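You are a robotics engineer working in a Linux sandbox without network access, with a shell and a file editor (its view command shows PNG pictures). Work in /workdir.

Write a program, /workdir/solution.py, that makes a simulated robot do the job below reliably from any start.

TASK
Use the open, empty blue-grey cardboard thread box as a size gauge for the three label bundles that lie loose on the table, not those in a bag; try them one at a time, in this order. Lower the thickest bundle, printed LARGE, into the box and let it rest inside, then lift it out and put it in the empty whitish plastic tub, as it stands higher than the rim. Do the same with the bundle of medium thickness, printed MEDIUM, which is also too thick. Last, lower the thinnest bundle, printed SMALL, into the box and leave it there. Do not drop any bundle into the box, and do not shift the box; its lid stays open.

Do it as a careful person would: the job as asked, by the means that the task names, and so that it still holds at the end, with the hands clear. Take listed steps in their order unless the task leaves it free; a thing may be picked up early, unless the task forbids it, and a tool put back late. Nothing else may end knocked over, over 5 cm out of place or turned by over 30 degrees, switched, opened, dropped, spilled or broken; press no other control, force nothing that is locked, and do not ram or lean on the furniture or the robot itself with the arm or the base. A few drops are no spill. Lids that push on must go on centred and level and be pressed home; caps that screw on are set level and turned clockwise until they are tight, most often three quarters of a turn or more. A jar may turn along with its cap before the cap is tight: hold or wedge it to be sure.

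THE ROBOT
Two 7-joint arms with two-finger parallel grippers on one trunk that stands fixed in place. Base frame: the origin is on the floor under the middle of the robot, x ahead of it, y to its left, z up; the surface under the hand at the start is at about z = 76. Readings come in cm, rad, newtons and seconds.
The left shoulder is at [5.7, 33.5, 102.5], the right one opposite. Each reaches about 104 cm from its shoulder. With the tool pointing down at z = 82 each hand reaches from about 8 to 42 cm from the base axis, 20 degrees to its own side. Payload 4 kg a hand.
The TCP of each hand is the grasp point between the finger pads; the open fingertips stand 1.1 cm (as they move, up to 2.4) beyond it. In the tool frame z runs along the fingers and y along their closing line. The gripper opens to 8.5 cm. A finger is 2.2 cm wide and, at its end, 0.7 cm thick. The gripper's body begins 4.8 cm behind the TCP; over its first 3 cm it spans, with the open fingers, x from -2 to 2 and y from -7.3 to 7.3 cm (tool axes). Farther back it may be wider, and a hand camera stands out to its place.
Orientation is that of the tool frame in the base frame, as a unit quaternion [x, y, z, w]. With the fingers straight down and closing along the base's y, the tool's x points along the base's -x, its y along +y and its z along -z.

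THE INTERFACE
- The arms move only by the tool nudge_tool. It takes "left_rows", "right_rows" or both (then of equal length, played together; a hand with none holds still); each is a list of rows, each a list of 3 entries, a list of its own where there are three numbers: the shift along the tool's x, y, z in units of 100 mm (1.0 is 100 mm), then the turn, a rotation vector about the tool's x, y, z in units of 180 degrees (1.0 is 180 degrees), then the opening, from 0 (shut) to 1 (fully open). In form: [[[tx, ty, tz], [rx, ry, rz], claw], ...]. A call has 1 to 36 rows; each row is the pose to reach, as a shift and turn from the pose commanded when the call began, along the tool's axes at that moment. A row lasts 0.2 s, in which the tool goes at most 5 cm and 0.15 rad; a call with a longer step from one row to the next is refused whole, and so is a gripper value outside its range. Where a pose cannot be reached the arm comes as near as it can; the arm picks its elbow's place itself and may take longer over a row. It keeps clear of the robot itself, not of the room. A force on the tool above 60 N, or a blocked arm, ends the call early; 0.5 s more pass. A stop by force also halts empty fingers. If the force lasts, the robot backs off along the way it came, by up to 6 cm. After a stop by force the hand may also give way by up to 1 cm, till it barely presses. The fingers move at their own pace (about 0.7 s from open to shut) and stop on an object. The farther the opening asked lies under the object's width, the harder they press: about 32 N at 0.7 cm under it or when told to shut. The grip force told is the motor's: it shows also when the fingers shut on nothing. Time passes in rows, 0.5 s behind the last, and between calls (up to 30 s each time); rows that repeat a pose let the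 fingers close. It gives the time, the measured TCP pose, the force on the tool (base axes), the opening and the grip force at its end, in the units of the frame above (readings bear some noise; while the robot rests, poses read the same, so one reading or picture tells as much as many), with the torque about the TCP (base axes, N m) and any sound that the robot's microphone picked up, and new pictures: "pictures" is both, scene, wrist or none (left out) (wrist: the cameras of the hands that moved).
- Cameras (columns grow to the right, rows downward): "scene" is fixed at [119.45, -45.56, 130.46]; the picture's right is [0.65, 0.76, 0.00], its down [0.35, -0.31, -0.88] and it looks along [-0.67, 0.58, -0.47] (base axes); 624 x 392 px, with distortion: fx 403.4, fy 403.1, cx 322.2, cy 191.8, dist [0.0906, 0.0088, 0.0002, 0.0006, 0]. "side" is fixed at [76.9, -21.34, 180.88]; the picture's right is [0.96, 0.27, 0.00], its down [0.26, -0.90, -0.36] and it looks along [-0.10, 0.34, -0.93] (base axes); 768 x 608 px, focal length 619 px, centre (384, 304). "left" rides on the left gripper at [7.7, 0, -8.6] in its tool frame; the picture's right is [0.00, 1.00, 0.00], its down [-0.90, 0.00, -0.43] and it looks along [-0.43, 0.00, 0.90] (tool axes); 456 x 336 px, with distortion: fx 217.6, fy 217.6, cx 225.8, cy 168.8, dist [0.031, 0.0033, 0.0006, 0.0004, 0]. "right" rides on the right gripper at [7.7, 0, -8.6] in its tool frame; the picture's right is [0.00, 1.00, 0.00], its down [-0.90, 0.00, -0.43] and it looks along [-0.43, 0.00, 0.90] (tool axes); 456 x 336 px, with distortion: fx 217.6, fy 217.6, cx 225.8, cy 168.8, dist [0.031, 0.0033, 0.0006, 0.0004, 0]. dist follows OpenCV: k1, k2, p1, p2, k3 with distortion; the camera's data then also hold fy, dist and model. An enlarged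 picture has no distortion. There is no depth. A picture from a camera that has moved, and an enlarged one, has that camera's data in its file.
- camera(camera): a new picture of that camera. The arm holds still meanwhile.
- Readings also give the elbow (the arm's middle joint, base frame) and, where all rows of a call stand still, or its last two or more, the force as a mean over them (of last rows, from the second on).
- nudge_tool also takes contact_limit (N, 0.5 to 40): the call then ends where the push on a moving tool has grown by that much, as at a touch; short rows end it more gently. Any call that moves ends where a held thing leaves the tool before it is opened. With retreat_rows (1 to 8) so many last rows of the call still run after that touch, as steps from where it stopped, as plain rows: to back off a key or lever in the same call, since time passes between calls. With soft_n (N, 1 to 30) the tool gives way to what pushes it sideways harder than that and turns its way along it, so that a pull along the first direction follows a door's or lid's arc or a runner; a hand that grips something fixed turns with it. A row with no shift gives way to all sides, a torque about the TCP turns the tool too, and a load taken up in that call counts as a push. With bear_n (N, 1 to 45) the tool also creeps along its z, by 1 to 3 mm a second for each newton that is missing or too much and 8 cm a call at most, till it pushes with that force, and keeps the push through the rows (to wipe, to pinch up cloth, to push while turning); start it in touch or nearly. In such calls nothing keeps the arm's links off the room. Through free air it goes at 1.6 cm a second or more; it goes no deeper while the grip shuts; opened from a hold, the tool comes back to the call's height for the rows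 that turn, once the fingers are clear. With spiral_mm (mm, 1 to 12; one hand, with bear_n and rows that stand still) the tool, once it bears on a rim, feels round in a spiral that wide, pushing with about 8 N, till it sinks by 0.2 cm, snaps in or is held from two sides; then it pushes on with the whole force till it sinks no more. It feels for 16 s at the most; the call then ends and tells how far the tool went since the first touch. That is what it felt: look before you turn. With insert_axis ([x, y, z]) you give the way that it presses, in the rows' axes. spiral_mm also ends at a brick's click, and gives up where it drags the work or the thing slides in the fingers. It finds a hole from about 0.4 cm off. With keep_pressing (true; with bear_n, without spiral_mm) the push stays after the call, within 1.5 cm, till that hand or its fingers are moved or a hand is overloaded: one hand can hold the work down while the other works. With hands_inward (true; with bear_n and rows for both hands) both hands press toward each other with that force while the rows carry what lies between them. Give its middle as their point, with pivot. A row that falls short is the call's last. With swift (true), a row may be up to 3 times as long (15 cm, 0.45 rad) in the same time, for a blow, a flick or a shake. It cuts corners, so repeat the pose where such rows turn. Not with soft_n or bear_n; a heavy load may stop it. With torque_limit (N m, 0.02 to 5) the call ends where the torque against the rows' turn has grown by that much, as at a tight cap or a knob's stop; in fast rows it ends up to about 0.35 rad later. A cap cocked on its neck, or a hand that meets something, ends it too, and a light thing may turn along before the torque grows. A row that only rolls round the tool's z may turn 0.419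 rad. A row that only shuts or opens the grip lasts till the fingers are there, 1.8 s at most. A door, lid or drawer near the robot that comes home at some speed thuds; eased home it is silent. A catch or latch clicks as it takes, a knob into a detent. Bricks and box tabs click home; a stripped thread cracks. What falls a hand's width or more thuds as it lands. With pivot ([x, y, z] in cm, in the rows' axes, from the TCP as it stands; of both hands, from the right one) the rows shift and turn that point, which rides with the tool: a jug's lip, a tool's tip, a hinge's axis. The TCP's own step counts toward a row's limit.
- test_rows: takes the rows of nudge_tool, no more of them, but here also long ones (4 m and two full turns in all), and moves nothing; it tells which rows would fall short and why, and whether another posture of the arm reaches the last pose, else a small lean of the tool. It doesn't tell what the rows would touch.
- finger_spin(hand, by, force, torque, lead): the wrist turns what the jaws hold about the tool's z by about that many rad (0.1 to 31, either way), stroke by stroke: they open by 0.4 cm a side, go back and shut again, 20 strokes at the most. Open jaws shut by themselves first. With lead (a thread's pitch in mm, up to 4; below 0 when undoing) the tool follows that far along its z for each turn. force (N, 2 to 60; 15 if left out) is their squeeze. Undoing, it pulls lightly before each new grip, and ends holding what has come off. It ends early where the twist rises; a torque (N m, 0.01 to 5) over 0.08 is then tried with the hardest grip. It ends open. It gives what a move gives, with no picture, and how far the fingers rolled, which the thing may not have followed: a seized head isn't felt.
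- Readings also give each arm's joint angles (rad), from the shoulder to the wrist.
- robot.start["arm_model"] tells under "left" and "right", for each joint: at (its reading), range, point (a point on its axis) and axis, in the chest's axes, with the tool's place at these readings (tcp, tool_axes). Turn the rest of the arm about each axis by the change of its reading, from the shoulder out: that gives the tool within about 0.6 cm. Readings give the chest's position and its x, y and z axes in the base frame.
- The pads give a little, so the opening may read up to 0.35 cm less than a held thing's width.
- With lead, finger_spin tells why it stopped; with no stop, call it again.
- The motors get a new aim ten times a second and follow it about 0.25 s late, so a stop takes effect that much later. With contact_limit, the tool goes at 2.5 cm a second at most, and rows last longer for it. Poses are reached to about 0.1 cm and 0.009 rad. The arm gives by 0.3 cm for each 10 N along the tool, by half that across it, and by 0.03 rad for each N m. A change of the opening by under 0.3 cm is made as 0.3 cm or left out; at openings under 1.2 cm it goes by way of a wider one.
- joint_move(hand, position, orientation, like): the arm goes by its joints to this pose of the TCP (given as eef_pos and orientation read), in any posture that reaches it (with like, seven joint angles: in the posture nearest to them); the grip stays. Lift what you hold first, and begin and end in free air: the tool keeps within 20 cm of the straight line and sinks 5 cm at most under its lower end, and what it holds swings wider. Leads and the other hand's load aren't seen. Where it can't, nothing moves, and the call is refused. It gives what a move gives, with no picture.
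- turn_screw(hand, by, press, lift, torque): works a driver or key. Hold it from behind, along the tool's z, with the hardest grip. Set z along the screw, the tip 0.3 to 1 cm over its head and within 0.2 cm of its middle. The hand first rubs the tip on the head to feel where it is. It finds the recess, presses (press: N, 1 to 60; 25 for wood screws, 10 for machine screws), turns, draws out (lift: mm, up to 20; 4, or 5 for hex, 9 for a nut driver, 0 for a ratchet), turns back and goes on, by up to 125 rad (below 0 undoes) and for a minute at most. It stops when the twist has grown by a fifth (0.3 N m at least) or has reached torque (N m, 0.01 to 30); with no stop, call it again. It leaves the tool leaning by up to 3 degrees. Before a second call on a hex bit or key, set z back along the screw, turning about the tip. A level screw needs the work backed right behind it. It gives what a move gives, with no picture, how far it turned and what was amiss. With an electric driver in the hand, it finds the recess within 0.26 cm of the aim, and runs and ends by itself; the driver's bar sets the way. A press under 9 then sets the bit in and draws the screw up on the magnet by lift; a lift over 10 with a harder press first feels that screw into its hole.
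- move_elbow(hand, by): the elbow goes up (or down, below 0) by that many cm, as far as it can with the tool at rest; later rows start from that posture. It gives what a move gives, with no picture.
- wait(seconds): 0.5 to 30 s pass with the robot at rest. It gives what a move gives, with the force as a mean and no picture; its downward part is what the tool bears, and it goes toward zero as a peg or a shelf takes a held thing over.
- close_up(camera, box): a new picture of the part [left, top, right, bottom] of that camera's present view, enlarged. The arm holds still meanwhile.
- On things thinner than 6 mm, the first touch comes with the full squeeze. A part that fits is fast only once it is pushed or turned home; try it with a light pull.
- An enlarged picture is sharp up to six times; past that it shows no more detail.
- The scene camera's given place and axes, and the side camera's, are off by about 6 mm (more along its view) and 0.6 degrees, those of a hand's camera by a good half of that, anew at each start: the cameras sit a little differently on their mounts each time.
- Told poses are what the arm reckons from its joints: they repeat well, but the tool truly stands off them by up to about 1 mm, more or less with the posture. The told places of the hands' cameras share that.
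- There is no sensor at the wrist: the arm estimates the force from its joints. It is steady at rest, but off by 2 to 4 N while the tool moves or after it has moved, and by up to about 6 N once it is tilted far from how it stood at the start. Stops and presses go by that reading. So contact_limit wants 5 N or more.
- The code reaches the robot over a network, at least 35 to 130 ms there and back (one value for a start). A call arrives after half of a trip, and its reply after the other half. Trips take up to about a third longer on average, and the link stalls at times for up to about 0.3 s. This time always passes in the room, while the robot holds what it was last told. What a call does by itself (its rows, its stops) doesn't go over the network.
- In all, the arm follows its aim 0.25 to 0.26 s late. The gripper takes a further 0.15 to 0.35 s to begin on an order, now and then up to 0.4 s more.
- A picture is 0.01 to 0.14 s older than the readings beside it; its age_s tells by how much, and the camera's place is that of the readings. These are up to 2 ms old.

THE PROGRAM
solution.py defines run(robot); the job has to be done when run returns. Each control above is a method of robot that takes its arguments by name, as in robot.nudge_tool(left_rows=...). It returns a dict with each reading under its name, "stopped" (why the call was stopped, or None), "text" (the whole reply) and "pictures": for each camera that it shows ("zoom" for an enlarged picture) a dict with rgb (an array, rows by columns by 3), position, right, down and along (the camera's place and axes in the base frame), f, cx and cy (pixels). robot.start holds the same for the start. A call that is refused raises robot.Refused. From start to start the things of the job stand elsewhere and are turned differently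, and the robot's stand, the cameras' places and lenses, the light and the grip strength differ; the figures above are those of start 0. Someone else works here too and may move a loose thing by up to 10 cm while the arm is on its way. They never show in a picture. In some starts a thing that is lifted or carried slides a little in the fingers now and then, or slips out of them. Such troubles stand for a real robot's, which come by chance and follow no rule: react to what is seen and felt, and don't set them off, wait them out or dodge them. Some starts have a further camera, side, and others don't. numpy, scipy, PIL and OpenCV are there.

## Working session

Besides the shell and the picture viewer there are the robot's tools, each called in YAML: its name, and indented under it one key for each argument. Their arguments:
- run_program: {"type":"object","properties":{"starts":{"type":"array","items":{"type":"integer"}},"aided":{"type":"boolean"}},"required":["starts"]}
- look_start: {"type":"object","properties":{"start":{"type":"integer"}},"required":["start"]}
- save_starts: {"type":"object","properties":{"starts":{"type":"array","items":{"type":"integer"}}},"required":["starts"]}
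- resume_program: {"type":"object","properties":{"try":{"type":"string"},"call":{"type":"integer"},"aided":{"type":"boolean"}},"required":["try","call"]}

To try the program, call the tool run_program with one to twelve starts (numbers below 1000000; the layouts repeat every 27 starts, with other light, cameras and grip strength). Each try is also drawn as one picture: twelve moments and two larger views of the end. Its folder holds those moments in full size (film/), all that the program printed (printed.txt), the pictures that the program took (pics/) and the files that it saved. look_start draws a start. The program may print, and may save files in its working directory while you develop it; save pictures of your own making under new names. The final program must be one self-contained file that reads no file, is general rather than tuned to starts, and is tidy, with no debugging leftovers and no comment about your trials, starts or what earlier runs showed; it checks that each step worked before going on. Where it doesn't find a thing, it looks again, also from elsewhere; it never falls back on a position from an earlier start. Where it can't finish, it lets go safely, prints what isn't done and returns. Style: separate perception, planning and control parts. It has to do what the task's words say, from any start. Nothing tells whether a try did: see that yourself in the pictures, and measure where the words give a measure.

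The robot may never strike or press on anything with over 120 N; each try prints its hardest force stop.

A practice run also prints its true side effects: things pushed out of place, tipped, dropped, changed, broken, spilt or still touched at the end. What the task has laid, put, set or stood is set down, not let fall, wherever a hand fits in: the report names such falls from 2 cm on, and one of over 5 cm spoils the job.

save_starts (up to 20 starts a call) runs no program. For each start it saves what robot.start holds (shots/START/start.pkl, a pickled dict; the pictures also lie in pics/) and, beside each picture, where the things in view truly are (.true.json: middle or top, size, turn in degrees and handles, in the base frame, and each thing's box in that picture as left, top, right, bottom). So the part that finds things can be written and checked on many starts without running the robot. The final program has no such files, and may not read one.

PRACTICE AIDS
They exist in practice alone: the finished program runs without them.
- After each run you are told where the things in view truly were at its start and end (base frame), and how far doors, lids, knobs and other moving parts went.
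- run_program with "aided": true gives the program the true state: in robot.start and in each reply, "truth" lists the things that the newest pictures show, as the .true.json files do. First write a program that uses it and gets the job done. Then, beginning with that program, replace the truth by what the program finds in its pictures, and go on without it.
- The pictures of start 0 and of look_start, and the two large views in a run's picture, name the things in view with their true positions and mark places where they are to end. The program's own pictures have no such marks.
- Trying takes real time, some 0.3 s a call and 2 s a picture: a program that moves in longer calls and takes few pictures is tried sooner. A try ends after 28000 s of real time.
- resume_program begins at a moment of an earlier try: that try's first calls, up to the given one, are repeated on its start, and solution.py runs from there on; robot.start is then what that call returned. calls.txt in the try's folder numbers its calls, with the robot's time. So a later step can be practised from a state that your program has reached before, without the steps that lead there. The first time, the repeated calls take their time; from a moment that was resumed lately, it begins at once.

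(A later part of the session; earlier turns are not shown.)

```bash
cd /workdir && sed -n 1,520p solution.py
```

```text
"""Gauge three label bundles in an open thread box and sort them.

Lengths are in cm and angles in rad. Poses are 4 x 4 matrices in the robot's base frame.
"""
import functools
import itertools
from dataclasses import dataclass, field

import cv2
import numpy as np
from scipy import ndimage
from scipy.optimize import least_squares
from scipy.spatial.transform import Rotation

# ======================================================================================
# Geometry: poses, and the shapes of the hand and of the things
# ======================================================================================

UP = np.array([0.0, 0.0, 1.0])
TABLE_Z = 76.0
FULL_GAP = 8.5
CAMERA_PLACE = np.array([7.7, 0.0, -8.6])       # in the tool frame
CAMERA_AXIS = np.array([-0.43, 0.0, 0.903])
SIDES = {"left": 1.0, "right": -1.0}
rad = np.radians


def pose(position, rotation=np.eye(3)):
    matrix = np.eye(4)
    matrix[:3, :3] = rotation
    matrix[:3, 3] = position
    return matrix


def shifted(frame, offset):
    return pose(frame[:3, 3] + offset, frame[:3, :3])


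def to_base(frame, points):
    return points @ frame[:3, :3].T + frame[:3, 3]


def to_local(frame, points):
    return (points - frame[:3, 3]) @ frame[:3, :3]


def turn(vector):
    return cv2.Rodrigues(np.asarray(vector, float))[0]


def turn_vector(rotation):
    return Rotation.from_matrix(rotation).as_rotvec()


def direction(azimuth):
    return np.array([np.cos(azimuth), np.sin(azimuth), 0.0])


def azimuth_of(vector):
    return np.arctan2(vector[1], vector[0])


def wrap(angle):
    return (angle + np.pi) % (2 * np.pi) - np.pi


def tool_axes(heading, lean=np.zeros(3)):
    """A downward tool with its camera toward `heading`, its fingers leant along `lean`."""
    return turn(np.cross(lean, UP)) @ turn(UP * heading) @ np.diag([1.0, -1.0, -1.0])


def heading_and_lean(axes):
    """The inverse of tool_axes."""
    level = axes[:, 2] * [1, 1, 0]
    sine = np.linalg.norm(level)
    lean = level * np.arctan2(sine, -axes[2, 2]) / max(sine, 1e-9)
    return azimuth_of(turn(np.cross(UP, lean)) @ axes[:, 0]), lean


def outline(corners, step):
    """Points along a closed polygon, and the unit direction of the edge at each."""
    points, tangents = [], []
    for a, b in zip(corners, np.roll(corners, -1, axis=0)):
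        length = np.linalg.norm(b - a)
        count = int(np.ceil(length / step))
        points.append(a + np.outer(np.arange(count) / count, b - a))
        tangents.append(np.tile((b - a) / length, (count, 1)))
    return np.vstack(points), np.vstack(tangents)


def block_corners(half):
    return np.array(list(itertools.product((-1, 1), repeat=3))) * half


def block_distance(points, half):
    """Signed distance from points to a block that is centred on the origin."""
    excess = np.abs(points) - half
    return np.linalg.norm(np.maximum(excess, 0), axis=-1) + np.minimum(excess.max(axis=-1), 0)


def fingertip(gap):
    """How far the fingertips stand beyond the TCP: the fingers swing on links."""
    return np.sqrt(5.715 ** 2 - (gap / 2 - 0.5) ** 2) - 3.25


def hand_parts(gap):
    """The hand as convex prisms: each is a range of the tool's x and a polygon in its y and z."""
    face, tip = gap / 2, fingertip(gap)
    knuckle = (np.interp(gap, (0, 3.5, 8.5), (5.7, 6.15, 6.4)), np.interp(gap, (0, 3.5, 8.5), (-6.3, -7.3, -8.9)))
    joint = (face + 2.55, tip - 5.0)
    finger = [
        ((-1.1, 1.1), [(face, tip), (face + 0.7, tip), (face + 1.3, tip - 0.7),
                       (face + 1.3, tip - 4), (face, tip - 4)]),
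        ((-1.35, 1.35), [(face + 0.2, tip - 4), (face + 1.3, tip - 3.8), (joint[0] + 0.5, joint[1] + 0.45),
                         (knuckle[0] + 0.62, knuckle[1] + 0.15), (knuckle[0] + 0.3, knuckle[1] - 0.6), (3.5, -9.3)]),
        ((-1.9, 1.9), [(face + 0.2, tip - 4.6), (face + 1.3, tip - 4.8), (2.0, -8.5), (0.5, -8.0)]),
    ]
    parts = [(span, np.array(polygon) * [side, 1]) for span, polygon in finger for side in (-1, 1)]
    palm = ((-2.0, 2.0), np.array([(-2, -5), (2, -5), (4.3, -8.6), (3.8, -10.5), (-3.8, -10.5), (-4.3, -8.6)]))
    blocks = [((-3.8, 3.8), 2.8, (-10.4, -20)), ((-2.8, 2.8), 3.8, (-10.4, -20)), ((-5.7, -3.2), 1.7, (-8.4, -12.4)),
              ((6.4, 9.9), 1.4, (-8.5, -12)), ((3.8, 6.4), 0.7, (-10.2, -13)), ((3.8, 7.8), 4.6, (-13.8, -17))]
    return parts + [palm] + [(span, np.array([(-y, z[0]), (y, z[0]), (y, z[1]), (-y, z[1])])) for span, y, z in blocks]


@functools.lru_cache(maxsize=None)
def hand_points(gap):
    """Points on the hand's surface, in the tool frame, dense where it may meet a thin rim."""
    points = []
    for (low, high), polygon in hand_parts(gap):
        rim = outline(polygon, 0.45 if polygon[:, 1].max() > -8 else 1.0)[0]
        for x in np.linspace(low, high, 2 + int((high - low) / 3)):
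            points.append(np.column_stack([np.full(len(rim), x), rim]))
    return np.vstack(points)


@dataclass
class Bundle:
    """A bundle of labels. Its frame is at its middle: x along it, y across it, z through the pile."""
    LENGTH, WIDTH = 5.6, 3.5
    THICKNESS = {"LARGE": 3.2, "MEDIUM": 2.4, "SMALL": 1.6}
    name: str
    frame: np.ndarray

    @classmethod
    def size_of(cls, name):
        return np.array([cls.LENGTH, cls.WIDTH, cls.THICKNESS[name]])

    @property
    def half(self):
        return self.size_of(self.name) / 2

    @property
    def centre(self):
        return self.frame[:3, 3]

    @property
    def corners(self):
        return to_base(self.frame, block_corners(self.half))

    @property
    def top(self):
        return self.corners[:, 2].max()

    @property
    def lies_flat(self):
        return abs(self.frame[2, 2]) > 0.9

    def distance(self, points):
        return block_distance(to_local(self.frame, points), self.half)

    def framed_like(self, other):
        """The same bundle, with the one of its four equivalent frames that is nearest to another's."""
        flips = [np.diag(signs) for signs in ((1, 1, 1, 1), (-1, -1, 1, 1), (-1, 1, -1, 1), (1, -1, -1, 1))]
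        return Bundle(self.name, max((self.frame @ flip for flip in flips), key=lambda f: np.trace(f.T @ other.frame)))

    def offset_from(self, other):
        """How far its corners are, at most, from those of another."""
        return np.linalg.norm(self.framed_like(other).corners - other.corners, axis=1).max()


@dataclass
class Box:
    """The open box. Its frame is at the middle of the rim, with x toward the hinge of the lid."""
    HALF_LENGTH, HALF_WIDTH, WALL, DEPTH, HEIGHT = 5.5, 4.75, 0.4, 2.0, 2.4
    LID_LENGTH, LID_HALF_WIDTH, LID_SLOPE = 11.1, 4.85, rad(30)
    frame: np.ndarray

    @property
    def centre(self):
        return self.frame[:3, 3]

    @property
    def floor(self):
        return self.centre[2] - self.DEPTH

    @property
    def lid(self):
        slope = turn([0, -self.LID_SLOPE, 0])
        return self.frame @ pose([self.HALF_LENGTH, 0, 0.15] + slope[:, 0] * self.LID_LENGTH / 2, slope)

    def distance(self, points):
        """Signed distance to the box, to the stack under it and to its lid."""
        local = to_local(self.frame, points)
        outside = block_distance(local + 10 * UP, [self.HALF_LENGTH + 0.3, self.HALF_WIDTH + 0.5, 10])
        hollow = block_distance(local - (10 - self.DEPTH) * UP,
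                                [self.HALF_LENGTH - self.WALL, self.HALF_WIDTH - self.WALL, 10])
        lid = block_distance(to_local(self.lid, points), [self.LID_LENGTH / 2, self.LID_HALF_WIDTH, 0.2])
        return np.minimum(np.maximum(outside, -hollow), lid)

    def holds(self, bundle):
        corners = to_local(self.frame, bundle.corners)
        within = np.abs(corners[:, :2]).max(axis=0) < [self.HALF_LENGTH, self.HALF_WIDTH]
        return within.all() and abs(corners[:, 2].min() + self.DEPTH) < 0.5


@dataclass
class Tub:
    """The round tub, placed by the middle of its rim."""
    RADIUS, LIP, TAPER, HEIGHT, DEPTH = 7.35, 0.52, 0.057, 11.8, 11.4
    centre: np.ndarray

    @property
    def floor(self):
        return self.centre[2] - self.DEPTH

    def distance(self, points, stray=0.0):
        """Distance to the tub's wall, wherever within `stray` of its place the tub may be."""
        local = points - self.centre
        middle = self.RADIUS - self.LIP / 2 + self.TAPER * np.minimum(local[..., 2], 0)
        across = np.hypot(local[..., 0], local[..., 1]) - middle
        return np.hypot(np.maximum(np.abs(across) - self.LIP / 2 - stray, 0), np.maximum(local[..., 2], 0))

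    def surrounds(self, point):
        return np.linalg.norm((point - self.centre)[:2]) < self.RADIUS and point[2] < self.centre[2]


# ======================================================================================
# Perception: the things lie on dark cloth and are measured in the hand cameras' pictures
# ======================================================================================

WORK_AREA = np.array([[26.0, -45.0], [104.0, 48.0]])


def grid(low, high, step, z):
    """A level grid of points; its rows run along the base's x and its columns along y."""
    x, y = np.meshgrid(np.arange(low[0], high[0], step), np.arange(low[1], high[1], step), indexing="ij")
    return np.stack([x, y, np.full_like(x, z)], axis=-1)


def grid_round(centre, half, step, z):
    return grid(centre[:2] - half, centre[:2] + half + step / 2, step, z)


class View:
    """A hand camera's picture, scaled so that the cloth is a neutral grey of about 1."""

    def __init__(self, picture, mount, hiders):
        """`hiders` are the corner points of the convex things that ride in front of the camera."""
        u, _, vt = np.linalg.svd(np.array([picture["right"], picture["down"], picture["along"]]).T)
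        self.told = pose(picture["position"], u @ vt)
        self.frame = self.told @ mount
        self.focal = np.array([picture["f"], picture.get("fy", picture["f"])])
        self.middle = np.array([picture["cx"], picture["cy"]]) - 0.5
        self.lens = np.array(picture.get("dist", np.zeros(5)), float)
        rgb = picture["rgb"].astype(np.float32)
        self.clear = self._not_behind(hiders, rgb.shape[:2])
        grey = rgb.mean(axis=2)
        low, high = np.percentile(grey[self.clear], [15, 50])
        cloth = rgb[self.clear & (grey >= low) & (grey <= high)].mean(axis=0)
        self.rgb = rgb / np.maximum(cloth, 1)
        self.grey = self.rgb.mean(axis=2)

    def _not_behind(self, hiders, shape):
        hidden = np.zeros(shape, np.uint8)
        for corners in hiders:
            pixels = np.clip(self.project(corners), -2000, 2000).astype(np.int32)
            cv2.fillConvexPoly(hidden, cv2.convexHull(pixels), 1)
        hidden[:2] = 1
        return cv2.dilate(hidden, np.ones((13, 13), np.uint8)) == 0

    def pale(self):
        """1 on what is much lighter than the cloth, 0 on the cloth."""
        return np.clip(self.rgb.min(axis=2) - 1.4, 0, 1)

    def blue(self):
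        """About 1 on the box's blue-grey, 0 on the cloth and on white or green things."""
        red, green, blue = cv2.split(cv2.GaussianBlur(self.rgb, (0, 0), 0.7))
        tint = np.minimum(blue - red, 5 * (blue - green) + 0.3) - 0.5 * np.maximum(red - 2.5, 0)
        return np.clip(tint, 0, 1.5)

    def project(self, points):
        local = to_local(self.frame, points)
        depth = np.maximum(local[..., 2], 0.5)
        x, y = local[..., 0] / depth, local[..., 1] / depth
        k1, k2, p1, p2, k3 = self.lens
        r2 = x * x + y * y
        radial = 1 + r2 * (k1 + r2 * (k2 + r2 * k3))
        bent = np.stack([x * radial + 2 * p1 * x * y + p2 * (r2 + 2 * x * x),
                         y * radial + p1 * (r2 + 2 * y * y) + 2 * p2 * x * y], axis=-1)
        return bent * self.focal + self.middle

    def sample(self, image, points):
        """The image's values at a 2-D array of points; NaN where a point isn't in view."""
        pixels = np.clip(self.project(points), -5, 5000).astype(np.float32)
        seen = np.where(self.clear, image, np.nan).astype(np.float32)
        return cv2.remap(seen, pixels[..., 0], pixels[..., 1], cv2.INTER_LINEAR, borderValue=np.nan)

    def slant(self, points):
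        """The angle from the vertical under which points are seen."""
        ray = self.frame[:3, 3] - points
        return np.arctan2(np.hypot(ray[..., 0], ray[..., 1]), ray[..., 2])


def least(maps):
    """Cell by cell, the lowest value that any of the maps knows."""
    return np.fmin.reduce(list(maps))


def match_cloth(first, second, reach):
    """Pairs of cells at which two maps of the cloth's mottling agree; NaN is where it is covered."""
    half = 12
    usable = ndimage.minimum_filter(np.isfinite(first + second), 2 * half + 1, mode="constant")
    first, second = np.nan_to_num(first), np.nan_to_num(second)
    pairs = []
    span = half + reach
    for row, col in itertools.product(*(range(span, size - span, 12) for size in usable.shape)):
        if not usable[row, col]:
            continue
        fit = cv2.matchTemplate(second[row - span:row + span + 1, col - span:col + span + 1],
                                first[row - half:row + half + 1, col - half:col + half + 1], cv2.TM_CCOEFF_NORMED)
        i, j = np.unravel_index(fit.argmax(), fit.shape)
        if fit[i, j] > 0.6 and 0 < min(i, j) and max(i, j) < 2 * reach:
            peak = [i + parabola_peak(fit[i - 1:i + 2, j]), j + parabola_peak(fit[i, j - 1:j + 2])]
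            pairs.append([row, col, row + peak[0] - reach, col + peak[1] - reach])
    return np.reshape(pairs, (-1, 2, 2))


def parabola_peak(values):
    return (values[2] - values[0]) / max(2 * (2 * values[1] - values[0] - values[2]), 1e-9)


def calibrate_mount(views):
    """How a camera truly sits on its mount: the correction under which its views of the cloth agree."""
    step = 0.2
    table = grid(*WORK_AREA, step, TABLE_Z)
    error = np.zeros(6)

    def mount(guess):
        return pose(guess[:3], turn(guess[3:]))

    def on_table(view, guess, rays):
        frame = view.told @ mount(guess)
        rays = rays @ frame[:3, :3].T
        return frame[:2, 3] + rays[:, :2] * ((TABLE_Z - frame[2, 3]) / rays[:, 2:])

    def mismatch(guess, matches):
        apart = [(on_table(a, guess, p) - on_table(b, guess, q)).ravel() / 0.1 for a, p, b, q in matches]
        return np.concatenate(apart + [guess[:3] / 0.4, guess[3:] / 0.006])

    for reach in (9, 3):
        maps = []
        for view in views:
            grey = view.sample(view.grey, table)
            bare = (grey < 2.2) & (view.slant(table) < rad(52))
            level = np.log(np.nan_to_num(grey, nan=1.0) + 0.2)
            mottle = cv2.GaussianBlur(level, (0, 0), 1.2) - cv2.GaussianBlur(level, (0, 0), 5)
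            maps.append(np.where(bare, mottle, np.nan).astype(np.float32))
        matches = []
        for (a, map_a), (b, map_b) in itertools.combinations(zip(views, maps), 2):
            cells = match_cloth(map_a, map_b, reach)
            points = table[0, 0] + np.pad(cells, ((0, 0), (0, 0), (0, 1))) * step
            matches.append((a, to_local(a.frame, points[:, 0]), b, to_local(b.frame, points[:, 1])))
        error = least_squares(mismatch, error, loss="cauchy", args=(matches,)).x
        for view in views:
            view.frame = view.told @ mount(error)
    return mount(error)


def shape_contrast(image, inward, band):
    """For every cell, how much lighter a shape centred there is than a band round it.

    `inward` gives each kernel cell's depth inside the shape's outline, negative outside of it.
    """
    inner = np.clip(0.5 + inward / 0.15, 0, 1) * (inward < band[0])
    outer = np.clip(0.5 - inward / 0.15, 0, 1) * (inward > -band[1])
    kernel = inner / inner.sum() - outer / outer.sum()
    return cv2.filter2D(np.nan_to_num(image), -1, kernel.astype(np.float32), borderType=cv2.BORDER_REPLICATE)


def rectangle_contrast(image, step, half, yaw, band):
    cells = grid_round(np.zeros(2), step * np.ceil((np.hypot(*half) + band[1]) / step), step, 0) @ turn(UP * yaw)
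    return shape_contrast(image, -(np.abs(cells[..., :2]) - half).max(axis=-1), band)


def peaks(score, least_score, spacing):
    """The cells of a map's local maxima, best first."""
    cells = np.argwhere((score == ndimage.maximum_filter(score, spacing)) & (score > least_score))
    return [tuple(cell) for cell in sorted(cells, key=lambda cell: -score[tuple(cell)])]


def agreement(views, centre, z, radius=3.0):
    """How alike the views show a level disc at height z: near 1 where a printed face lies there."""
    patch = grid_round(centre, radius, radius / 18, z)
    inside = np.linalg.norm((patch - centre)[..., :2], axis=-1) < radius
    details = []
    for view in views:
        grey = view.sample(view.grey, patch)
        known = np.isfinite(grey)
        if known[inside].mean() > 0.85:
            grey = np.where(known, grey, np.nanmean(grey))
            detail = (cv2.GaussianBlur(grey, (0, 0), 0.9) - cv2.GaussianBlur(grey, (0, 0), 5))[inside]
            detail -= detail.mean()
            details.append(detail / max(np.linalg.norm(detail), 1e-6))
    if len(details) < 2:
        return 0.0
    return float((np.array(details) @ np.array(details).T)[np.triu_indices(len(details), 1)].mean())


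@dataclass
class Face:
    """The top face of a pale block, as found in several views."""
    centre: np.ndarray
    picture: np.ndarray
    points: np.ndarray
    STEP = 0.1

    def fit(self, name, upright_axis):
        """The bundle that would show this face with that axis of its own upright, and how well it fits."""
        first, second = (upright_axis + 1) % 3, (upright_axis + 2) % 3
        half = Bundle.size_of(name) / 2
        near = np.linalg.norm((self.points - self.centre)[..., :2], axis=-1) < 1.8

        def best_at(yaw):
            score = rectangle_contrast(self.picture, self.STEP, half[[first, second]], yaw, (0.4, 0.4))
            cell = np.unravel_index(np.where(near, score, -1).argmax(), score.shape)
            return score[cell], yaw, cell

        rough = max(map(best_at, rad(np.arange(0, 180, 6))))[1]
        score, yaw, cell = max(map(best_at, rough + rad(np.arange(-5, 5.5))))
        axes = np.zeros((3, 3))
        axes[:, [first, second, upright_axis]] = turn(UP * yaw)
        return float(score), Bundle(name, pose(self.points[cell] - UP * half[upright_axis], axes))


def find_faces(views, low, high, support):
    """The top faces of the pale, bundle-sized blocks that stand on a surface at height `support`."""
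    step = 0.25
    points = grid(low, high, step, support + 1.2)
    footprint = least(view.sample(view.pale, points + UP * rise) for view in views for rise in (-0.6, 0.3))
    footprint = ndimage.grey_closing(np.nan_to_num(footprint), 7)
    score = np.max([rectangle_contrast(footprint, step, np.array(half), yaw, (9, 1.2))
                    for half in ((2.8, 1.75), (2.8, 0.9), (1.75, 1.1)) for yaw in rad(np.arange(0, 180, 15))], axis=0)
    faces = []
    for cell in peaks(score, 0.4, 13)[:12]:
        centre = points[cell]
        steep = [view for view in views if view.slant(centre) < rad(48)]
        likeness, z = max((agreement(steep, centre, z), z) for z in support + np.arange(-0.4, 6.4, 0.1))
        if likeness > 0.45 and z > support + 0.8:
            inner, height = max((agreement(steep, centre, h, 1.7), h) for h in z + np.arange(-0.4, 1.3, 0.04))
            z = height if inner > 0.75 else z
            patch = grid_round(centre, 5.5, Face.STEP, z)
            maps = [view.sample(view.grey, patch) for view in steep]
            middle = slice(35, -35)
            maps = [m / np.nanpercentile(m[middle, middle], 75) for m in maps if np.isfinite(m[middle, middle]).any()]
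            faces.append(Face(np.append(centre[:2], z), np.minimum(least(maps), 1), patch))
    return faces


def identify(face, support, known):
    """The bundle whose size, in some way of lying, agrees best with a face and its height, and its score."""
    found = []
    for name, axis in itertools.product(Bundle.THICKNESS, range(3)):
        expected = name in known and np.linalg.norm((known[name].centre - face.centre)[:2]) < 1.5
        error = face.centre[2] - support - Bundle.size_of(name)[axis]
        off = max(abs(error) - 0.3 * expected, 0)
        if off < 0.45:
            score, bundle = face.fit(name, axis)
            bundle.frame[2, 3] -= error / 2
            found.append((score - 0.3 * off + 0.04 * (axis == 2), bundle))
    return max(found, key=lambda entry: entry[0], default=(0, None))


def is_white(views, bundle):
    """Whether the top of a supposed bundle is mostly as white as paper."""
    lattice = np.array(list(itertools.product(np.linspace(-0.8, 0.8, 9), repeat=3)))
    points = to_base(bundle.frame, lattice * bundle.half)
    points[:, 2] = bundle.top
    levels = np.array([view.sample(view.rgb.min(axis=2), points[None])
                       for view in views if view.slant(bundle.centre) < rad(50)])
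    return np.sum(levels > 3.2) > 0.5 * np.isfinite(levels).sum()


def find_bundles(views, low, high, support, known):
    """The bundles that the views show on a surface, by name; `known` tells where they were before."""
    found = [identify(face, support, known) for face in find_faces(views, low, high, support)]
    found.sort(key=lambda entry: entry[0])
    return {bundle.name: bundle for score, bundle in found if score > 0.35 and is_white(views, bundle)}


def fit_outline(views, channel, model, guess):
    """Move a model's outline onto the edges where `channel` drops outward.

    `model` turns parameters into points on the outline and the directions along it and outward. The
    result is the fitted parameters and the share of the outline in view that lies on such an edge.
    """
    for reach in (1.6, 0.8, 0.4):
        offsets = np.linspace(-reach, reach, 33)
        points, tangent, outward = model(guess)
        edges = []
        for view in views:
            profile = view.sample(channel(view), points[:, None] + offsets[:, None] * outward[:, None])
            drop = -ndimage.gaussian_filter1d(profile, 0.12 / (offsets[1] - offsets[0]), axis=1, order=1)
            drop = drop / (offsets[1] - offsets[0]) * (1 - 0.3 * (offsets / reach) ** 2)
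            seen = np.flatnonzero(np.isfinite(drop).all(axis=1))
            best = drop[seen].argmax(axis=1)
            strong = drop[seen, best] > 0.5
            index = seen[strong]
            edge = view.project(points[index] + offsets[best[strong], None] * outward[index])
```

View /workdir/runs/016_start40/film.png

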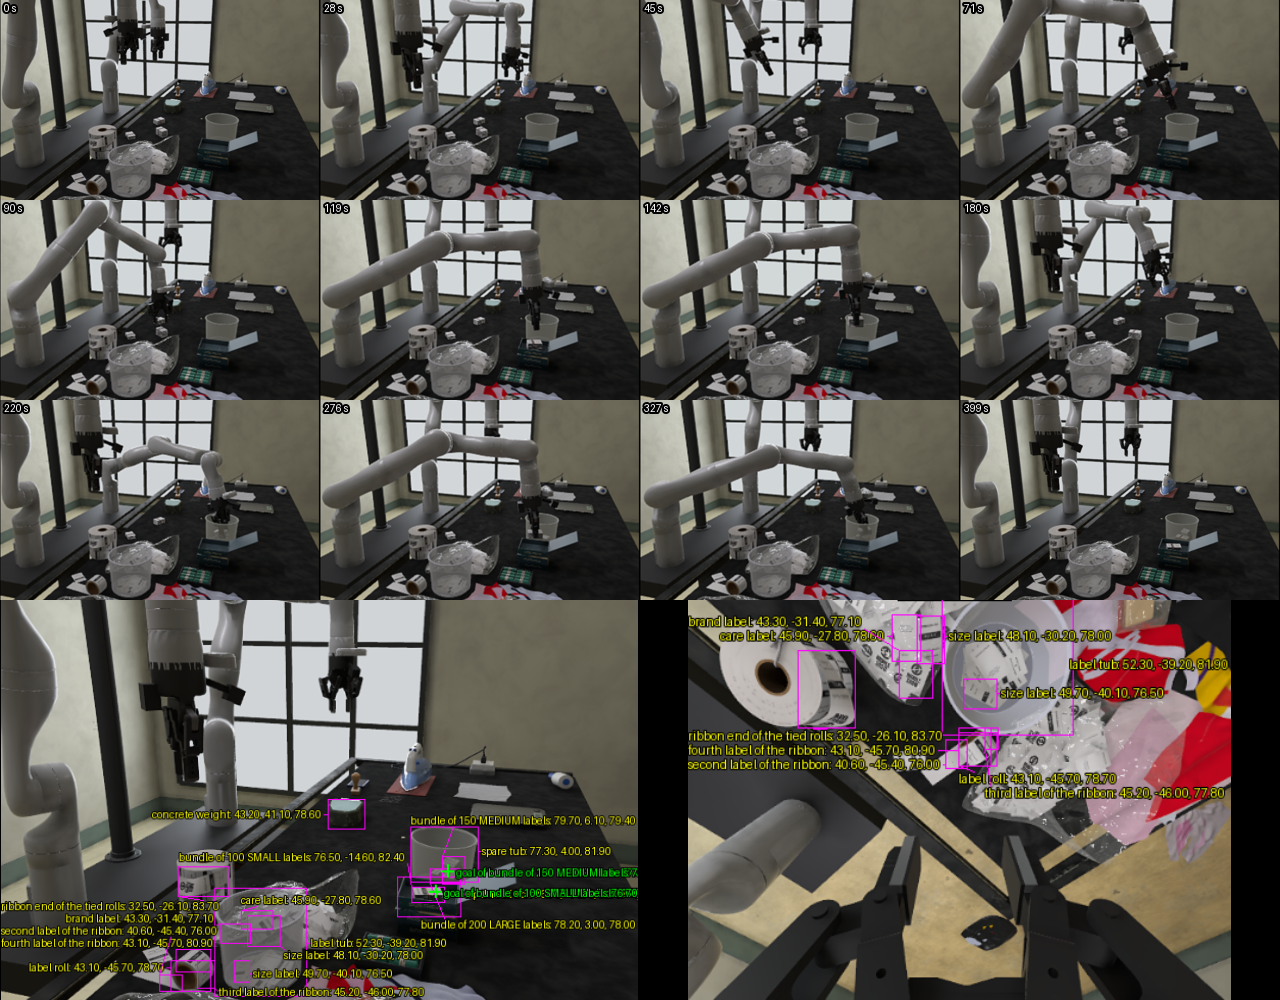

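```bash
cd /workdir && sed -n 520,1050p solution.py
```

```text
            edge = view.project(points[index] + offsets[best[strong], None] * outward[index])
            along = view.project(points[index] + 0.1 * tangent[index]) - view.project(points[index])
            normal = along[:, ::-1] * [1, -1] / np.linalg.norm(along, axis=1, keepdims=True)
            edges.append((view, index, edge, normal, len(seen)))

        def misfit(parameters):
            moved = model(parameters)[0]
            pixels = [((view.project(moved[index]) - edge) * normal).sum(axis=1)
                      for view, index, edge, normal, _ in edges]
            return np.concatenate(pixels + [0.1 * (parameters - guess)])

        solution = least_squares(misfit, guess, loss="cauchy", f_scale=0.7)
        guess = solution.x
    on_edge = np.sum(np.abs(solution.fun[:-len(guess)]) < 1.2)
    return guess, on_edge / max(sum(edge[-1] for edge in edges), 30)


def fit_tub(views, tub):
    ring = np.array([direction(angle) for angle in np.linspace(0, 2 * np.pi, 48, endpoint=False)])
    steep = [view for view in views if view.slant(tub.centre) < rad(50)]
    centre, share = fit_outline(steep, lambda view: view.grey,
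                                lambda middle: (middle + Tub.RADIUS * ring, np.cross(UP, ring), ring), tub.centre)
    stands_on_table = abs(centre[2] - TABLE_Z - Tub.HEIGHT) < 1.0
    return Tub(centre) if share > 0.5 and stands_on_table else None


def find_tub(views, low, high, must_be_empty):
    """The tub shows as a pale disc both at its foot and at its rim; when empty, it is plain inside."""
    step = 0.4
    points = grid(low, high, step, TABLE_Z + Tub.HEIGHT)
    footprint = least(view.sample(view.pale, points - UP * drop) for view in views for drop in (0.3, Tub.DEPTH))
    footprint = ndimage.grey_closing(np.nan_to_num(footprint), 5)
    radius = np.linalg.norm(grid_round(np.zeros(2), 9.2, step, 0), axis=-1)
    score = shape_contrast(footprint, Tub.RADIUS - 0.6 - radius, (9, 2.5))
    for cell in peaks(score, 0.25, 21)[:6]:
        tub = fit_tub(views, Tub(points[cell]))
        if tub and not (must_be_empty and print_in_tub(views, tub)[0] > 0.5):
            return tub
    return None


def print_in_tub(views, tub):
    """The print that shows through the tub's mouth: its area in cm^2, and where the largest mark lies."""
    step = 0.1
    points = grid_round(tub.centre, Tub.RADIUS, step, tub.centre[2])
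    mouth = np.linalg.norm(points - tub.centre, axis=-1) < Tub.RADIUS - 1.2
    view = min(views, key=lambda view: view.slant(tub.centre) + np.isnan(view.sample(view.grey, points)[mouth]).mean())
    green = view.sample(view.rgb[..., 1], points)
    known = np.isfinite(green)
    green = np.where(known, green, np.median(green[known]) if known.any() else 1)
    marks = mouth & known & (green < 0.7 * ndimage.grey_closing(green, 15))
    if not marks.any():
        return 0.0, tub.centre
    density = ndimage.gaussian_filter(marks.astype(float), 6)
    ray = points[np.unravel_index(density.argmax(), density.shape)] - view.frame[:3, 3]
    spots = [view.frame[:3, 3] + ray * (z - view.frame[2, 3]) / ray[2] for z in tub.floor + np.arange(1.2, 10, 0.1)]
    return marks.sum() * step ** 2, max(spots, key=lambda spot: agreement(views, spot, spot[2], 1.6))


def box_at(parameters):
    return Box(pose(parameters[:3], turn(UP * parameters[3])))


def box_outline(parameters):
    """The outline of the rim and the lid, without the hinge; a fifth parameter widens it as blur does."""
    box = box_at(parameters)
    pieces = []
    for frame, half, hinge in ((box.frame, (Box.HALF_LENGTH, Box.HALF_WIDTH, 0), 1),
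                               (box.lid, (Box.LID_LENGTH / 2, Box.LID_HALF_WIDTH, 0), -1)):
        corners = np.array([(1, -1, 0), (1, 1, 0), (-1, 1, 0), (-1, -1, 0)]) * half
        rim, along = outline(corners, 0.8)
        outward = np.cross(along, UP)
        rim = rim + 0.4 * along + sum(parameters[4:]) * outward
        piece = np.array([to_base(frame, rim), along @ frame[:3, :3].T, outward @ frame[:3, :3].T])
        pieces.append(piece[:, outward[:, 0] * hinge < 0.5])
    return np.concatenate(pieces, axis=1)


def fit_box(views, box):
    """The box fitted from a rough guess, and the share of its outline that was found."""
    steep = [view for view in views if view.slant(box.centre) < rad(40)]
    guess = np.array([*box.centre, azimuth_of(box.frame[:3, 0])] + [0.0] * (len(steep) > 1))
    parameters, share = fit_outline(steep, lambda view: view.blue, box_outline, guess)
    return box_at(parameters), share


def find_box(views, low, high):
    """Box and lid show as a long blue patch; which end is the lid, and how high it stands, is tried out."""
    step, half = 0.5, np.array([Box.HALF_LENGTH + 4.8, Box.HALF_WIDTH])
    fits = []
    for stack in range(1, 5):
        points = grid(low, high, step, TABLE_Z + stack * (Box.HEIGHT + 0.15))
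        maps = [np.where(view.slant(points) < rad(40), view.sample(view.blue, points), np.nan) for view in views]
        blue = np.nansum(maps, axis=0) / np.maximum(np.isfinite(maps).sum(axis=0), 1)
        yaws = rad(np.arange(0, 180, 6))
        score = np.array([rectangle_contrast(blue.astype(np.float32), step, half, yaw, (9, 2)) for yaw in yaws])
        best, *cell = np.unravel_index(score.argmax(), score.shape)
        for yaw, back in itertools.product((yaws[best], yaws[best] + np.pi), (4.5, 6.0, 7.5)):
            centre = points[tuple(cell)] - back * direction(yaw)
            fits.append(fit_box(views, box_at(np.append(centre, yaw))))
    box, share = max(fits, key=lambda fit: fit[1])
    return box if share > 0.35 else None


def clutter_heights(views):
    """For each square cm of the work area, how high things may stand there: what no view sees through."""
    table = grid(*WORK_AREA, 1.0, TABLE_Z)
    covers = [ndimage.grey_closing(np.clip(view.rgb.max(axis=2) - 1.5, 0, 1), 7) for view in views]
    heights = np.zeros(table.shape[:2])
    for height in np.arange(0.5, 13):
        cover = least(view.sample(image, table + height * UP) for view, image in zip(views, covers))
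        heights[ndimage.binary_opening(~(cover < 0.3), np.ones((2, 2)))] = height + 0.5
    return table, heights


# ======================================================================================
# Planning: which hand takes a bundle how, where it lets go, and by which way it goes
# ======================================================================================

APPROACH_PLAY = 2.0     # how much wider than a bundle the fingers stand when they go round it
RELEASE_PLAY = 0.9      # and when they let it go
TUB_MARGIN = 0.35       # least room between the hand and the tub
ROUTE_MARGIN = 2.5      # and between a travelling hand or its load and anything
STRAY = 10.0            # how far someone may have moved a loose thing


@dataclass(eq=False)
class Reach:
    """What one arm can reach, judged by where its wrist has to be and how it has to bend and roll."""
    side: float
    shoulder: np.ndarray
    upper_arm: float
    forearm: float
    wrist_to_tcp: float

    @classmethod
    def from_start(cls, start, hand):
        model = start["arm_model"][hand]
        chest = pose(start["chest position"], np.array(start["chest axes"]).T)
        shoulder, elbow, wrist = np.array(model["point"])[1::2]
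        lengths = np.linalg.norm([elbow - shoulder, wrist - elbow, wrist - model["tcp"]], axis=1)
        return cls(SIDES[hand], to_base(chest, shoulder), *lengths)

    @property
    def parking(self):
        """A pose high up on the arm's own side, where it is out of the way."""
        spot = np.array([42, self.side * 42, TABLE_Z + 36])
        return pose(spot, tool_axes(self.outward(spot) - self.side * rad(60)))

    def outward(self, point):
        """The azimuth from the shoulder to a point."""
        return azimuth_of(point - self.shoulder)

    def roll(self, tool):
        """The camera's heading from the outward direction, counted the way the last joint winds."""
        seam = self.side * rad(20)
        return wrap(heading_and_lean(tool[:3, :3])[0] - self.outward(tool[:3, 3]) + seam) - seam

    def posture(self, tool):
        """How much farther the arm could stretch, the wrist's bend with the elbow up, and its least bend.

        The least bend is that over all places of the elbow; near 0 the wrist may flip over.
        """
        to_wrist = tool[:3, 3] - self.wrist_to_tcp * tool[:3, 2] - self.shoulder
        distance = np.linalg.norm(to_wrist)
        cosine = (distance ** 2 + self.forearm ** 2 - self.upper_arm ** 2) / (2 * distance * self.forearm)
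        spread = np.arccos(np.clip(cosine, -1, 1))
        slope = np.arcsin(to_wrist[2] / distance) - spread
        forearm = np.cos(slope) * direction(azimuth_of(to_wrist)) + np.sin(slope) * UP
        bend, off_line = np.arccos(np.clip([forearm @ tool[:3, 2], to_wrist @ tool[:3, 2] / distance], -1, 1))
        return self.upper_arm + self.forearm - distance, bend, off_line - spread

    def strain(self, tool):
        """0 for an easy pose, more near a limit, infinite beyond."""
        stretch, bend, least_bend = self.posture(tool)
        roll = abs(self.roll(tool))
        if stretch < 0.4 or least_bend < 0.25 or bend > 1.85 or roll > rad(140):
            return np.inf
        return (0.15 * max(3 - stretch, 0) + 3 * max(1 - stretch, 0)
                + 2 * max(0.5 - least_bend, 0) + 2 * max(bend - 1.65, 0) + 0.1 * roll ** 2)

    def raised(self, tool, z):
        """The pose over another at height z, drawn toward the shoulder where the arm is too short."""
        tool = shifted(tool, max(z - tool[2, 3], 0) * UP)
        lack = max(0.8 - self.posture(tool)[0], 0)
        return shifted(tool, -1.1 * lack * direction(self.outward(tool[:3, 3])))

    def between(self, start, end, shares):
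        """Poses on the straight way between two, rolling the way that the last joint can go."""
        rolls = self.roll(start), self.roll(end)
        leans = [heading_and_lean(tool[:3, :3])[1] for tool in (start, end)]
        poses = []
        for share in shares:
            position = start[:3, 3] + share * (end[:3, 3] - start[:3, 3])
            heading = rolls[0] + share * (rolls[1] - rolls[0]) + self.outward(position)
            poses.append(pose(position, tool_axes(heading, leans[0] + share * (leans[1] - leans[0]))))
        return poses

    def viewpoint(self, target, distance, roll=0.0, lean=rad(25), aside=np.zeros(3)):
        """A pose whose camera looks at a target, shifted by `aside`, and leant otherwise if the arm needs it."""
        outward = self.outward(target)
        options = []
        for extra in rad(np.arange(-44, 45, 2)):
            axes = tool_axes(outward + roll, (lean + extra) * direction(outward))
            tool = pose(target + aside - axes @ (CAMERA_PLACE + distance * CAMERA_AXIS), axes)
            options.append((min(self.strain(tool), 100) + abs(extra), tool))
        return min(options, key=lambda option: option[0])[1]

    def viewpoints_round(self, target, distance):
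        """Looks from the left, from before or beyond, and from the right; none has the target behind the fingers."""
        outward = direction(self.outward(target))
        left, back = 0.28 * distance * np.cross(UP, outward), -0.13 * distance * outward
        first, last = (self.viewpoint(target, distance, aside=back + side) for side in (left, -left))
        middle = max((self.viewpoint(target, distance, lean=rad(lean), aside=back) for lean in (0, 45)),
                     key=lambda tool: np.linalg.norm(2 * tool[:3, 2] - first[:3, 2] - last[:3, 2]))
        return [first, middle, last]


@dataclass
class Scene:
    """What is known of the table."""
    box: Box
    tub: Tub
    bundles: dict
    clutter: np.ndarray = None
    bumps: list = field(default_factory=list)   # grasp poses on the way to which the hand met something

    def set_clutter(self, table, heights):
        """Keep the distance to whatever stands on the table besides the things of the job."""
        known = np.linalg.norm((table - self.tub.centre)[..., :2], axis=-1) < Tub.RADIUS + 3
        known |= self.box.distance(table + UP * (self.box.centre[2] + 1 - TABLE_Z)) < 4.5
        for bundle in self.bundles.values():
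            known |= bundle.distance(table) < 1.8
        free = np.where(known, 0, heights)[..., None] <= np.arange(0.5, 25)
        self.clutter = ndimage.distance_transform_edt(free) - 0.5

    def clutter_distance(self, points):
        cells = np.round(points - [*WORK_AREA[0], TABLE_Z + 0.5]).astype(int)
        cells = np.clip(cells, 0, np.array(self.clutter.shape) - 1)
        return self.clutter[cells[..., 0], cells[..., 1], cells[..., 2]]

    def bumps_near(self, bundle):
        return [bump for bump in self.bumps if np.linalg.norm(bump[:3, 3] - bundle.centre) < 4.5]

    def other_bundles(self, without):
        return [bundle for name, bundle in self.bundles.items() if name != without]

    def distance(self, points, without=None):
        """Distance from points to the table, the box, the tub and the bundles but one."""
        things = [self.box, self.tub] + self.other_bundles(without)
        return np.min([points[..., 2] - TABLE_Z] + [thing.distance(points) for thing in things], axis=0)

    def move_tub(self, tub):
        """Take note of the tub's new place; what lies in it has gone along."""
        for name, bundle in self.bundles.items():
            if self.tub.surrounds(bundle.centre):
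                self.bundles[name] = Bundle(name, shifted(bundle.frame, tub.centre - self.tub.centre))
        self.tub = tub

    def fallen(self, bundle):
        """Where to look first for a bundle that has fallen: straight under where it was."""
        over_box = np.all(np.abs(to_local(self.box.frame, bundle.centre)[:2]) < [Box.HALF_LENGTH, Box.HALF_WIDTH])
        spot = np.append(bundle.centre[:2], self.box.floor if over_box else TABLE_Z)
        return Bundle(bundle.name, flat_frames(bundle.name, spot, [azimuth_of(bundle.frame[:3, 0])])[0])

    def seat_in_tub(self, without):
        """The middle of the tub's floor, or of the top of what lies on it."""
        for other in self.other_bundles(without):
            if self.tub.surrounds(other.centre):
                return np.append(other.centre[:2], other.top)
        return np.append(self.tub.centre[:2], self.tub.floor)


@dataclass
class Grasp:
    """A way of holding a bundle: its pose in the tool frame, and its width between the fingers."""
    hold: np.ndarray
    width: float
    cost: float

    def tool_for(self, frame):
        return frame @ np.linalg.inv(self.hold)


@dataclass
class Carry:
    """One pick and one place by one hand."""
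    hand: str
    grasp: Grasp
    place: np.ndarray
    cost: float


def grasps_of(bundle):
    """Grasps from above, leant about the closing line, at the middle or at an end, deep or shallow."""
    upright = np.abs(bundle.frame[2, :3]).argmax()
    height = 2 * bundle.half[upright]
    for closing in set(range(3)) - {upright}:
        width, room = 2 * bundle.half[closing], bundle.half[3 - upright - closing] - 1.2
        for sign, lean in itertools.product((1, -1), rad(np.arange(-22.5, 46, 7.5))):
            across = sign * bundle.frame[:3, closing]
            ahead = np.cross(UP, across)
            axes = tool_axes(azimuth_of(ahead), lean * ahead)
            deepest = height - 0.4 - 1.1 * abs(np.sin(lean))
            bites = {min(2.3, deepest), min(1.4, deepest)}
            for bite, offset in itertools.product(bites, {0, max(room, 0), -max(room, 0)}):
                tip = bundle.centre + (offset + bite / 2 * np.tan(lean)) * ahead + (height / 2 - bite) * UP
                tool = pose(tip - fingertip(width) * axes[:, 2], axes)
                cost = (1.5 * lean ** 2 + 0.15 * abs(offset) + 0.4 * max(1.8 - bite, 0) + 3 * max(1.0 - bite, 0)
                        + 0.6 * (width > Bundle.WIDTH))
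                yield Grasp(np.linalg.inv(tool) @ bundle.frame, width, cost)


def hand_cost(scene, reach, tool, gaps, name):
    """The cost of standing at a pose and going straight up from it; infinite where that can't be done."""
    cost = max(reach.strain(tool), reach.strain(shifted(tool, 3.5 * UP)))
    if cost == np.inf:
        return cost
    points = to_base(tool, np.vstack([hand_points(round(gap, 1)) for gap in gaps]))
    room = scene.distance(points, without=name)
    if room.min() < 0.25:
        return np.inf
    body_room = room[np.linalg.norm(points - tool[:3, 3], axis=1) > 4.5].min()
    clutter = scene.clutter_distance(points[::3])
    return (cost + 0.5 * max(2.5 - body_room, 0) + 6 * max(0.9 - body_room, 0)
            + 0.8 * max(3 - clutter.min(), 0) + 20 * np.mean(clutter < 1))


def pick_cost(scene, reach, bundle, grasp):
    tool = grasp.tool_for(bundle.frame)
    gaps = (grasp.width, grasp.width + approach_play(scene, bundle))
    bumps = sum(abs(bump[:3, 1] @ tool[:3, 1]) > 0.7 for bump in scene.bumps_near(bundle))
    return grasp.cost + 3 * bumps + hand_cost(scene, reach, tool, gaps, bundle.name)


def approach_play(scene, bundle):
    """The fingers open less where there is little room beside the bundle."""
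    things = [scene.box, scene.tub] + scene.other_bundles(bundle.name)
    room = min([thing.distance(bundle.centre) for thing in things] + [scene.clutter_distance(bundle.centre)])
    return 0.6 * APPROACH_PLAY if room < 6 or scene.bumps_near(bundle) else APPROACH_PLAY


def flat_frames(name, spot, yaws, print_down=False):
    """A bundle lying flat on a spot, at each of some yaws."""
    axes = np.diag([1.0, -1.0, -1.0]) if print_down else np.eye(3)
    return [pose(spot + UP * Bundle.THICKNESS[name] / 2, turn(UP * yaw) @ axes) for yaw in yaws]


def cheapest(options, limit=np.inf):
    """The best of (lower bound, function giving the full Carry) pairs, working out as few as need be."""
    best = None
    for bound, complete in sorted(options, key=lambda option: option[0]):
        if bound >= limit:
            break
        carry = complete()
        if carry.cost < limit:
            best, limit = carry, carry.cost
    return best


def plan_to_frames(scene, reaches, bundle, frames, limit=np.inf):
    """The best carry that sets a bundle down in one of the given poses, or None."""
    def complete(hand, grasp, place, picking):
        gaps = (grasp.width, grasp.width + RELEASE_PLAY)
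        return Carry(hand, grasp, place, picking() + hand_cost(scene, reaches[hand], place, gaps, bundle.name))

    options = []
    for (hand, reach), grasp in itertools.product(reaches.items(), grasps_of(bundle)):
        bound = grasp.cost + reach.strain(grasp.tool_for(bundle.frame))
        if bound >= limit:
            continue
        picking = functools.cache(functools.partial(pick_cost, scene, reach, bundle, grasp))
        for frame in frames:
            place = grasp.tool_for(frame)
            if place[2, 2] < -0.6:
                options.append((bound + reach.strain(place), functools.partial(complete, hand, grasp, place, picking)))
    return cheapest(options, limit)


def plan_to_box(scene, reaches, bundle, limit=np.inf):
    """Into the middle of the box, lying flat and roughly along it, so that the fingers have room."""
    yaws = azimuth_of(scene.box.frame[:3, 0]) + rad(np.add.outer([0, 180], [-15, 0, 15]).ravel())
    spot = np.append(scene.box.centre[:2], scene.box.floor)
    frames = flat_frames(bundle.name, spot, yaws)
    if not bundle.lies_flat:
        frames += flat_frames(bundle.name, spot, yaws, print_down=True)
    return plan_to_frames(scene, reaches, bundle, frames, limit)


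@functools.lru_cache(maxsize=8)
def poses_in_tub(reach, centre):
    """For several leans, the deepest reachable poses at which the hand fits into the tub's mouth."""
    tub = Tub(np.array(centre))
    points = np.vstack([hand_points(gap) for gap in (Bundle.WIDTH, Bundle.WIDTH + RELEASE_PLAY)])
    outward = reach.outward(tub.centre)
    poses = []
    for lean, ahead in itertools.product(rad(np.arange(-10, 46, 5)), np.arange(-2, 1.6, 0.5)):
        axes = tool_axes(outward, lean * direction(outward))
        mouth = pose(tub.centre + ahead * direction(outward), axes)
        placed, deepest = to_base(mouth, points), None
        for depth in np.arange(1, 7, 0.25):
            if tub.distance(placed + depth * axes[:, 2]).min() < TUB_MARGIN:
                break
            deepest = shifted(mouth, depth * axes[:, 2])
        if deepest is not None and max(reach.strain(shifted(deepest, -back * axes[:, 2])) for back in (0, 12)) < np.inf:
            poses.append(deepest)
    return np.reshape(poses, (-1, 4, 4))


def release_in_tub(scene, poses, grasp, name):
    """Among the hand's poses, the one on the way to which a bundle is laid down most gently: (cost, pose)."""
    if not len(poses):
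        return np.inf, None
    tub, half = scene.tub, Bundle.size_of(name) / 2
    *middle, support = scene.seat_in_tub(without=name)
    frames, fingers = poses @ grasp.hold, poses[:, :3, 2]
    corners = np.einsum("nij,kj->nki", frames[:, :3, :3], block_corners(half)) + frames[:, None, :3, 3]
    too_deep = np.maximum(support - corners[..., 2].min(axis=1), 0) / -fingers[:, 2]
    released = frames[:, :3, 3] - too_deep[:, None] * fingers
    fall = released[:, 2] - half[2] - support
    cost = 0.5 * fall + 1.2 * np.maximum(fall - 1.8, 0) + 0.1 * np.sum((released[:, :2] - middle) ** 2, axis=1)
    way = np.array([corners - back * fingers[:, None] for back in np.arange(0, 10, 0.5)])
    cost[(tub.distance(way).min(axis=(0, 2)) < 0.6) | (np.abs(frames[:, 2, 2]) < np.cos(rad(41)))] = np.inf
    return cost.min(), poses[cost.argmin()]


def plan_to_tub(scene, reaches, bundle, limit=np.inf):
    """As far down into the tub as the hand fits, onto its floor or onto what lies there."""
    def complete(hand, grasp, placing, place):
        cost = pick_cost(scene, reaches[hand], bundle, grasp) + placing + reaches[hand].strain(place)
        return Carry(hand, grasp, place, cost)

    options = []
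    for hand, reach in reaches.items():
        poses = poses_in_tub(reach, tuple(scene.tub.centre))
        for grasp in grasps_of(bundle):
            bound = grasp.cost + reach.strain(grasp.tool_for(bundle.frame))
            if bound < limit and grasp.width <= Bundle.WIDTH:
                placing, place = release_in_tub(scene, poses, grasp, bundle.name)
                options.append((bound + placing, functools.partial(complete, hand, grasp, placing, place)))
    return cheapest(options, limit)


def free_spot(scene, reaches, bundle):
    """A spot of bare table that both hands reach with ease, with room all round it."""
    table = grid(*WORK_AREA, 2.0, TABLE_Z)
    ring = table + 3 * UP
    things = [scene.box, scene.tub] + scene.other_bundles(bundle.name)
    room = np.min([scene.clutter_distance(table)] + [thing.distance(ring) for thing in things], axis=0)
    room[np.linalg.norm((table - scene.tub.centre)[..., :2], axis=-1) < Tub.RADIUS] = 0
    radii = np.array([np.linalg.norm((table - reach.shoulder)[..., :2], axis=-1) for reach in reaches.values()])
    awkward = np.maximum(np.abs(radii - 60).max(axis=0) - 7, 0)
    score = np.minimum(room, 13) - 0.6 * awkward - 0.08 * np.linalg.norm(table - bundle.centre, axis=-1)
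    return table[np.unravel_index(score.argmax(), score.shape)]


def plan_to_free_spot(scene, reaches, hand, load):
    """The tool's pose that lays a bundle, held as it is, on bare table."""
    reach = reaches[hand]
    spot = free_spot(scene, reaches, scene.bundles[load.name])
    places = []
    for roll, lean in itertools.product(rad(np.arange(-90, 91, 15)), rad(np.arange(-22.5, 46, 7.5))):
        heading = reach.outward(spot) + roll
        axes = tool_axes(heading, lean * direction(heading))
        corners = load.corners @ axes.T
        place = pose(spot - np.append(corners.mean(axis=0)[:2], corners[:, 2].min()), axes)
        places.append((min(reach.strain(place), 100) + 2 * corners[:, 2].mean() - 2 * corners[:, 2].min(), place))
    return min(places, key=lambda option: option[0])[1]


def plan_step(scene, reaches, bundle, plan_to_goal, detour_cost):
    """The next carry toward a goal and whether it gets there.

    Where no single grasp serves well, the bundle is first laid on the table, turned so that one does.
    """
    direct = plan_to_goal(scene, reaches, bundle)
    best, limit = direct, direct.cost if direct else np.inf
    if limit < detour_cost + 0.5:
        return direct, True
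    spot = free_spot(scene, reaches, bundle)
    for yaw in rad(np.arange(0, 180, 30)):
        frames = flat_frames(bundle.name, spot, (yaw, yaw + np.pi))
        onward = plan_to_goal(scene, reaches, Bundle(bundle.name, frames[0]), limit - detour_cost)
        if onward is None:
            continue
        if not bundle.lies_flat:
            frames += flat_frames(bundle.name, spot, (yaw, yaw + np.pi), print_down=True)
        first = plan_to_frames(scene, reaches, bundle, frames, limit - detour_cost - onward.cost)
        if first:
            best, limit = first, first.cost + detour_cost + onward.cost
    return best, best is direct


def plan_route(scene, reach, start, goal, points, without):
    """The lowest poses over a start and a goal between which `points` of the tool frame pass clear of all things."""
    for z in min(start[2, 3], goal[2, 3]) + np.arange(0, 24, 1.5):
        ends = reach.raised(start, z), reach.raised(goal, z)
        swept = np.array([to_base(tool, points) for tool in reach.between(*ends, np.linspace(0, 1, 30))])
        room = [scene.distance(swept, without), scene.clutter_distance(swept), scene.tub.distance(swept, STRAY)]
        if np.min(room) > ROUTE_MARGIN:
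            break
    return ends


# ======================================================================================
# Control: moving an arm, feeling for a touch, gripping and taking pictures
# ======================================================================================

class Setback(Exception):
    """A step went wrong, and may be tried again after a new look."""


class Unfinished(Exception):
    """The job can't be carried on."""


class Arm:
    """One arm with its gripper and its camera."""
    MAX_ROWS = 36
    SQUEEZE = 1.0           # how far under a bundle's width the fingers are told to go
    TOUCH = 6.0             # N

    def __init__(self, robot, hand):
        self.robot, self.hand = robot, hand
        self.reach = Reach.from_start(robot.start, hand)
        self.readings = robot.start
        self.opening = FULL_GAP
        self.mount = np.eye(4)
        self.load = None    # the bundle in the fingers, in the tool frame
        self.lost = None    # the bundle that has just slipped out, where it was then
```

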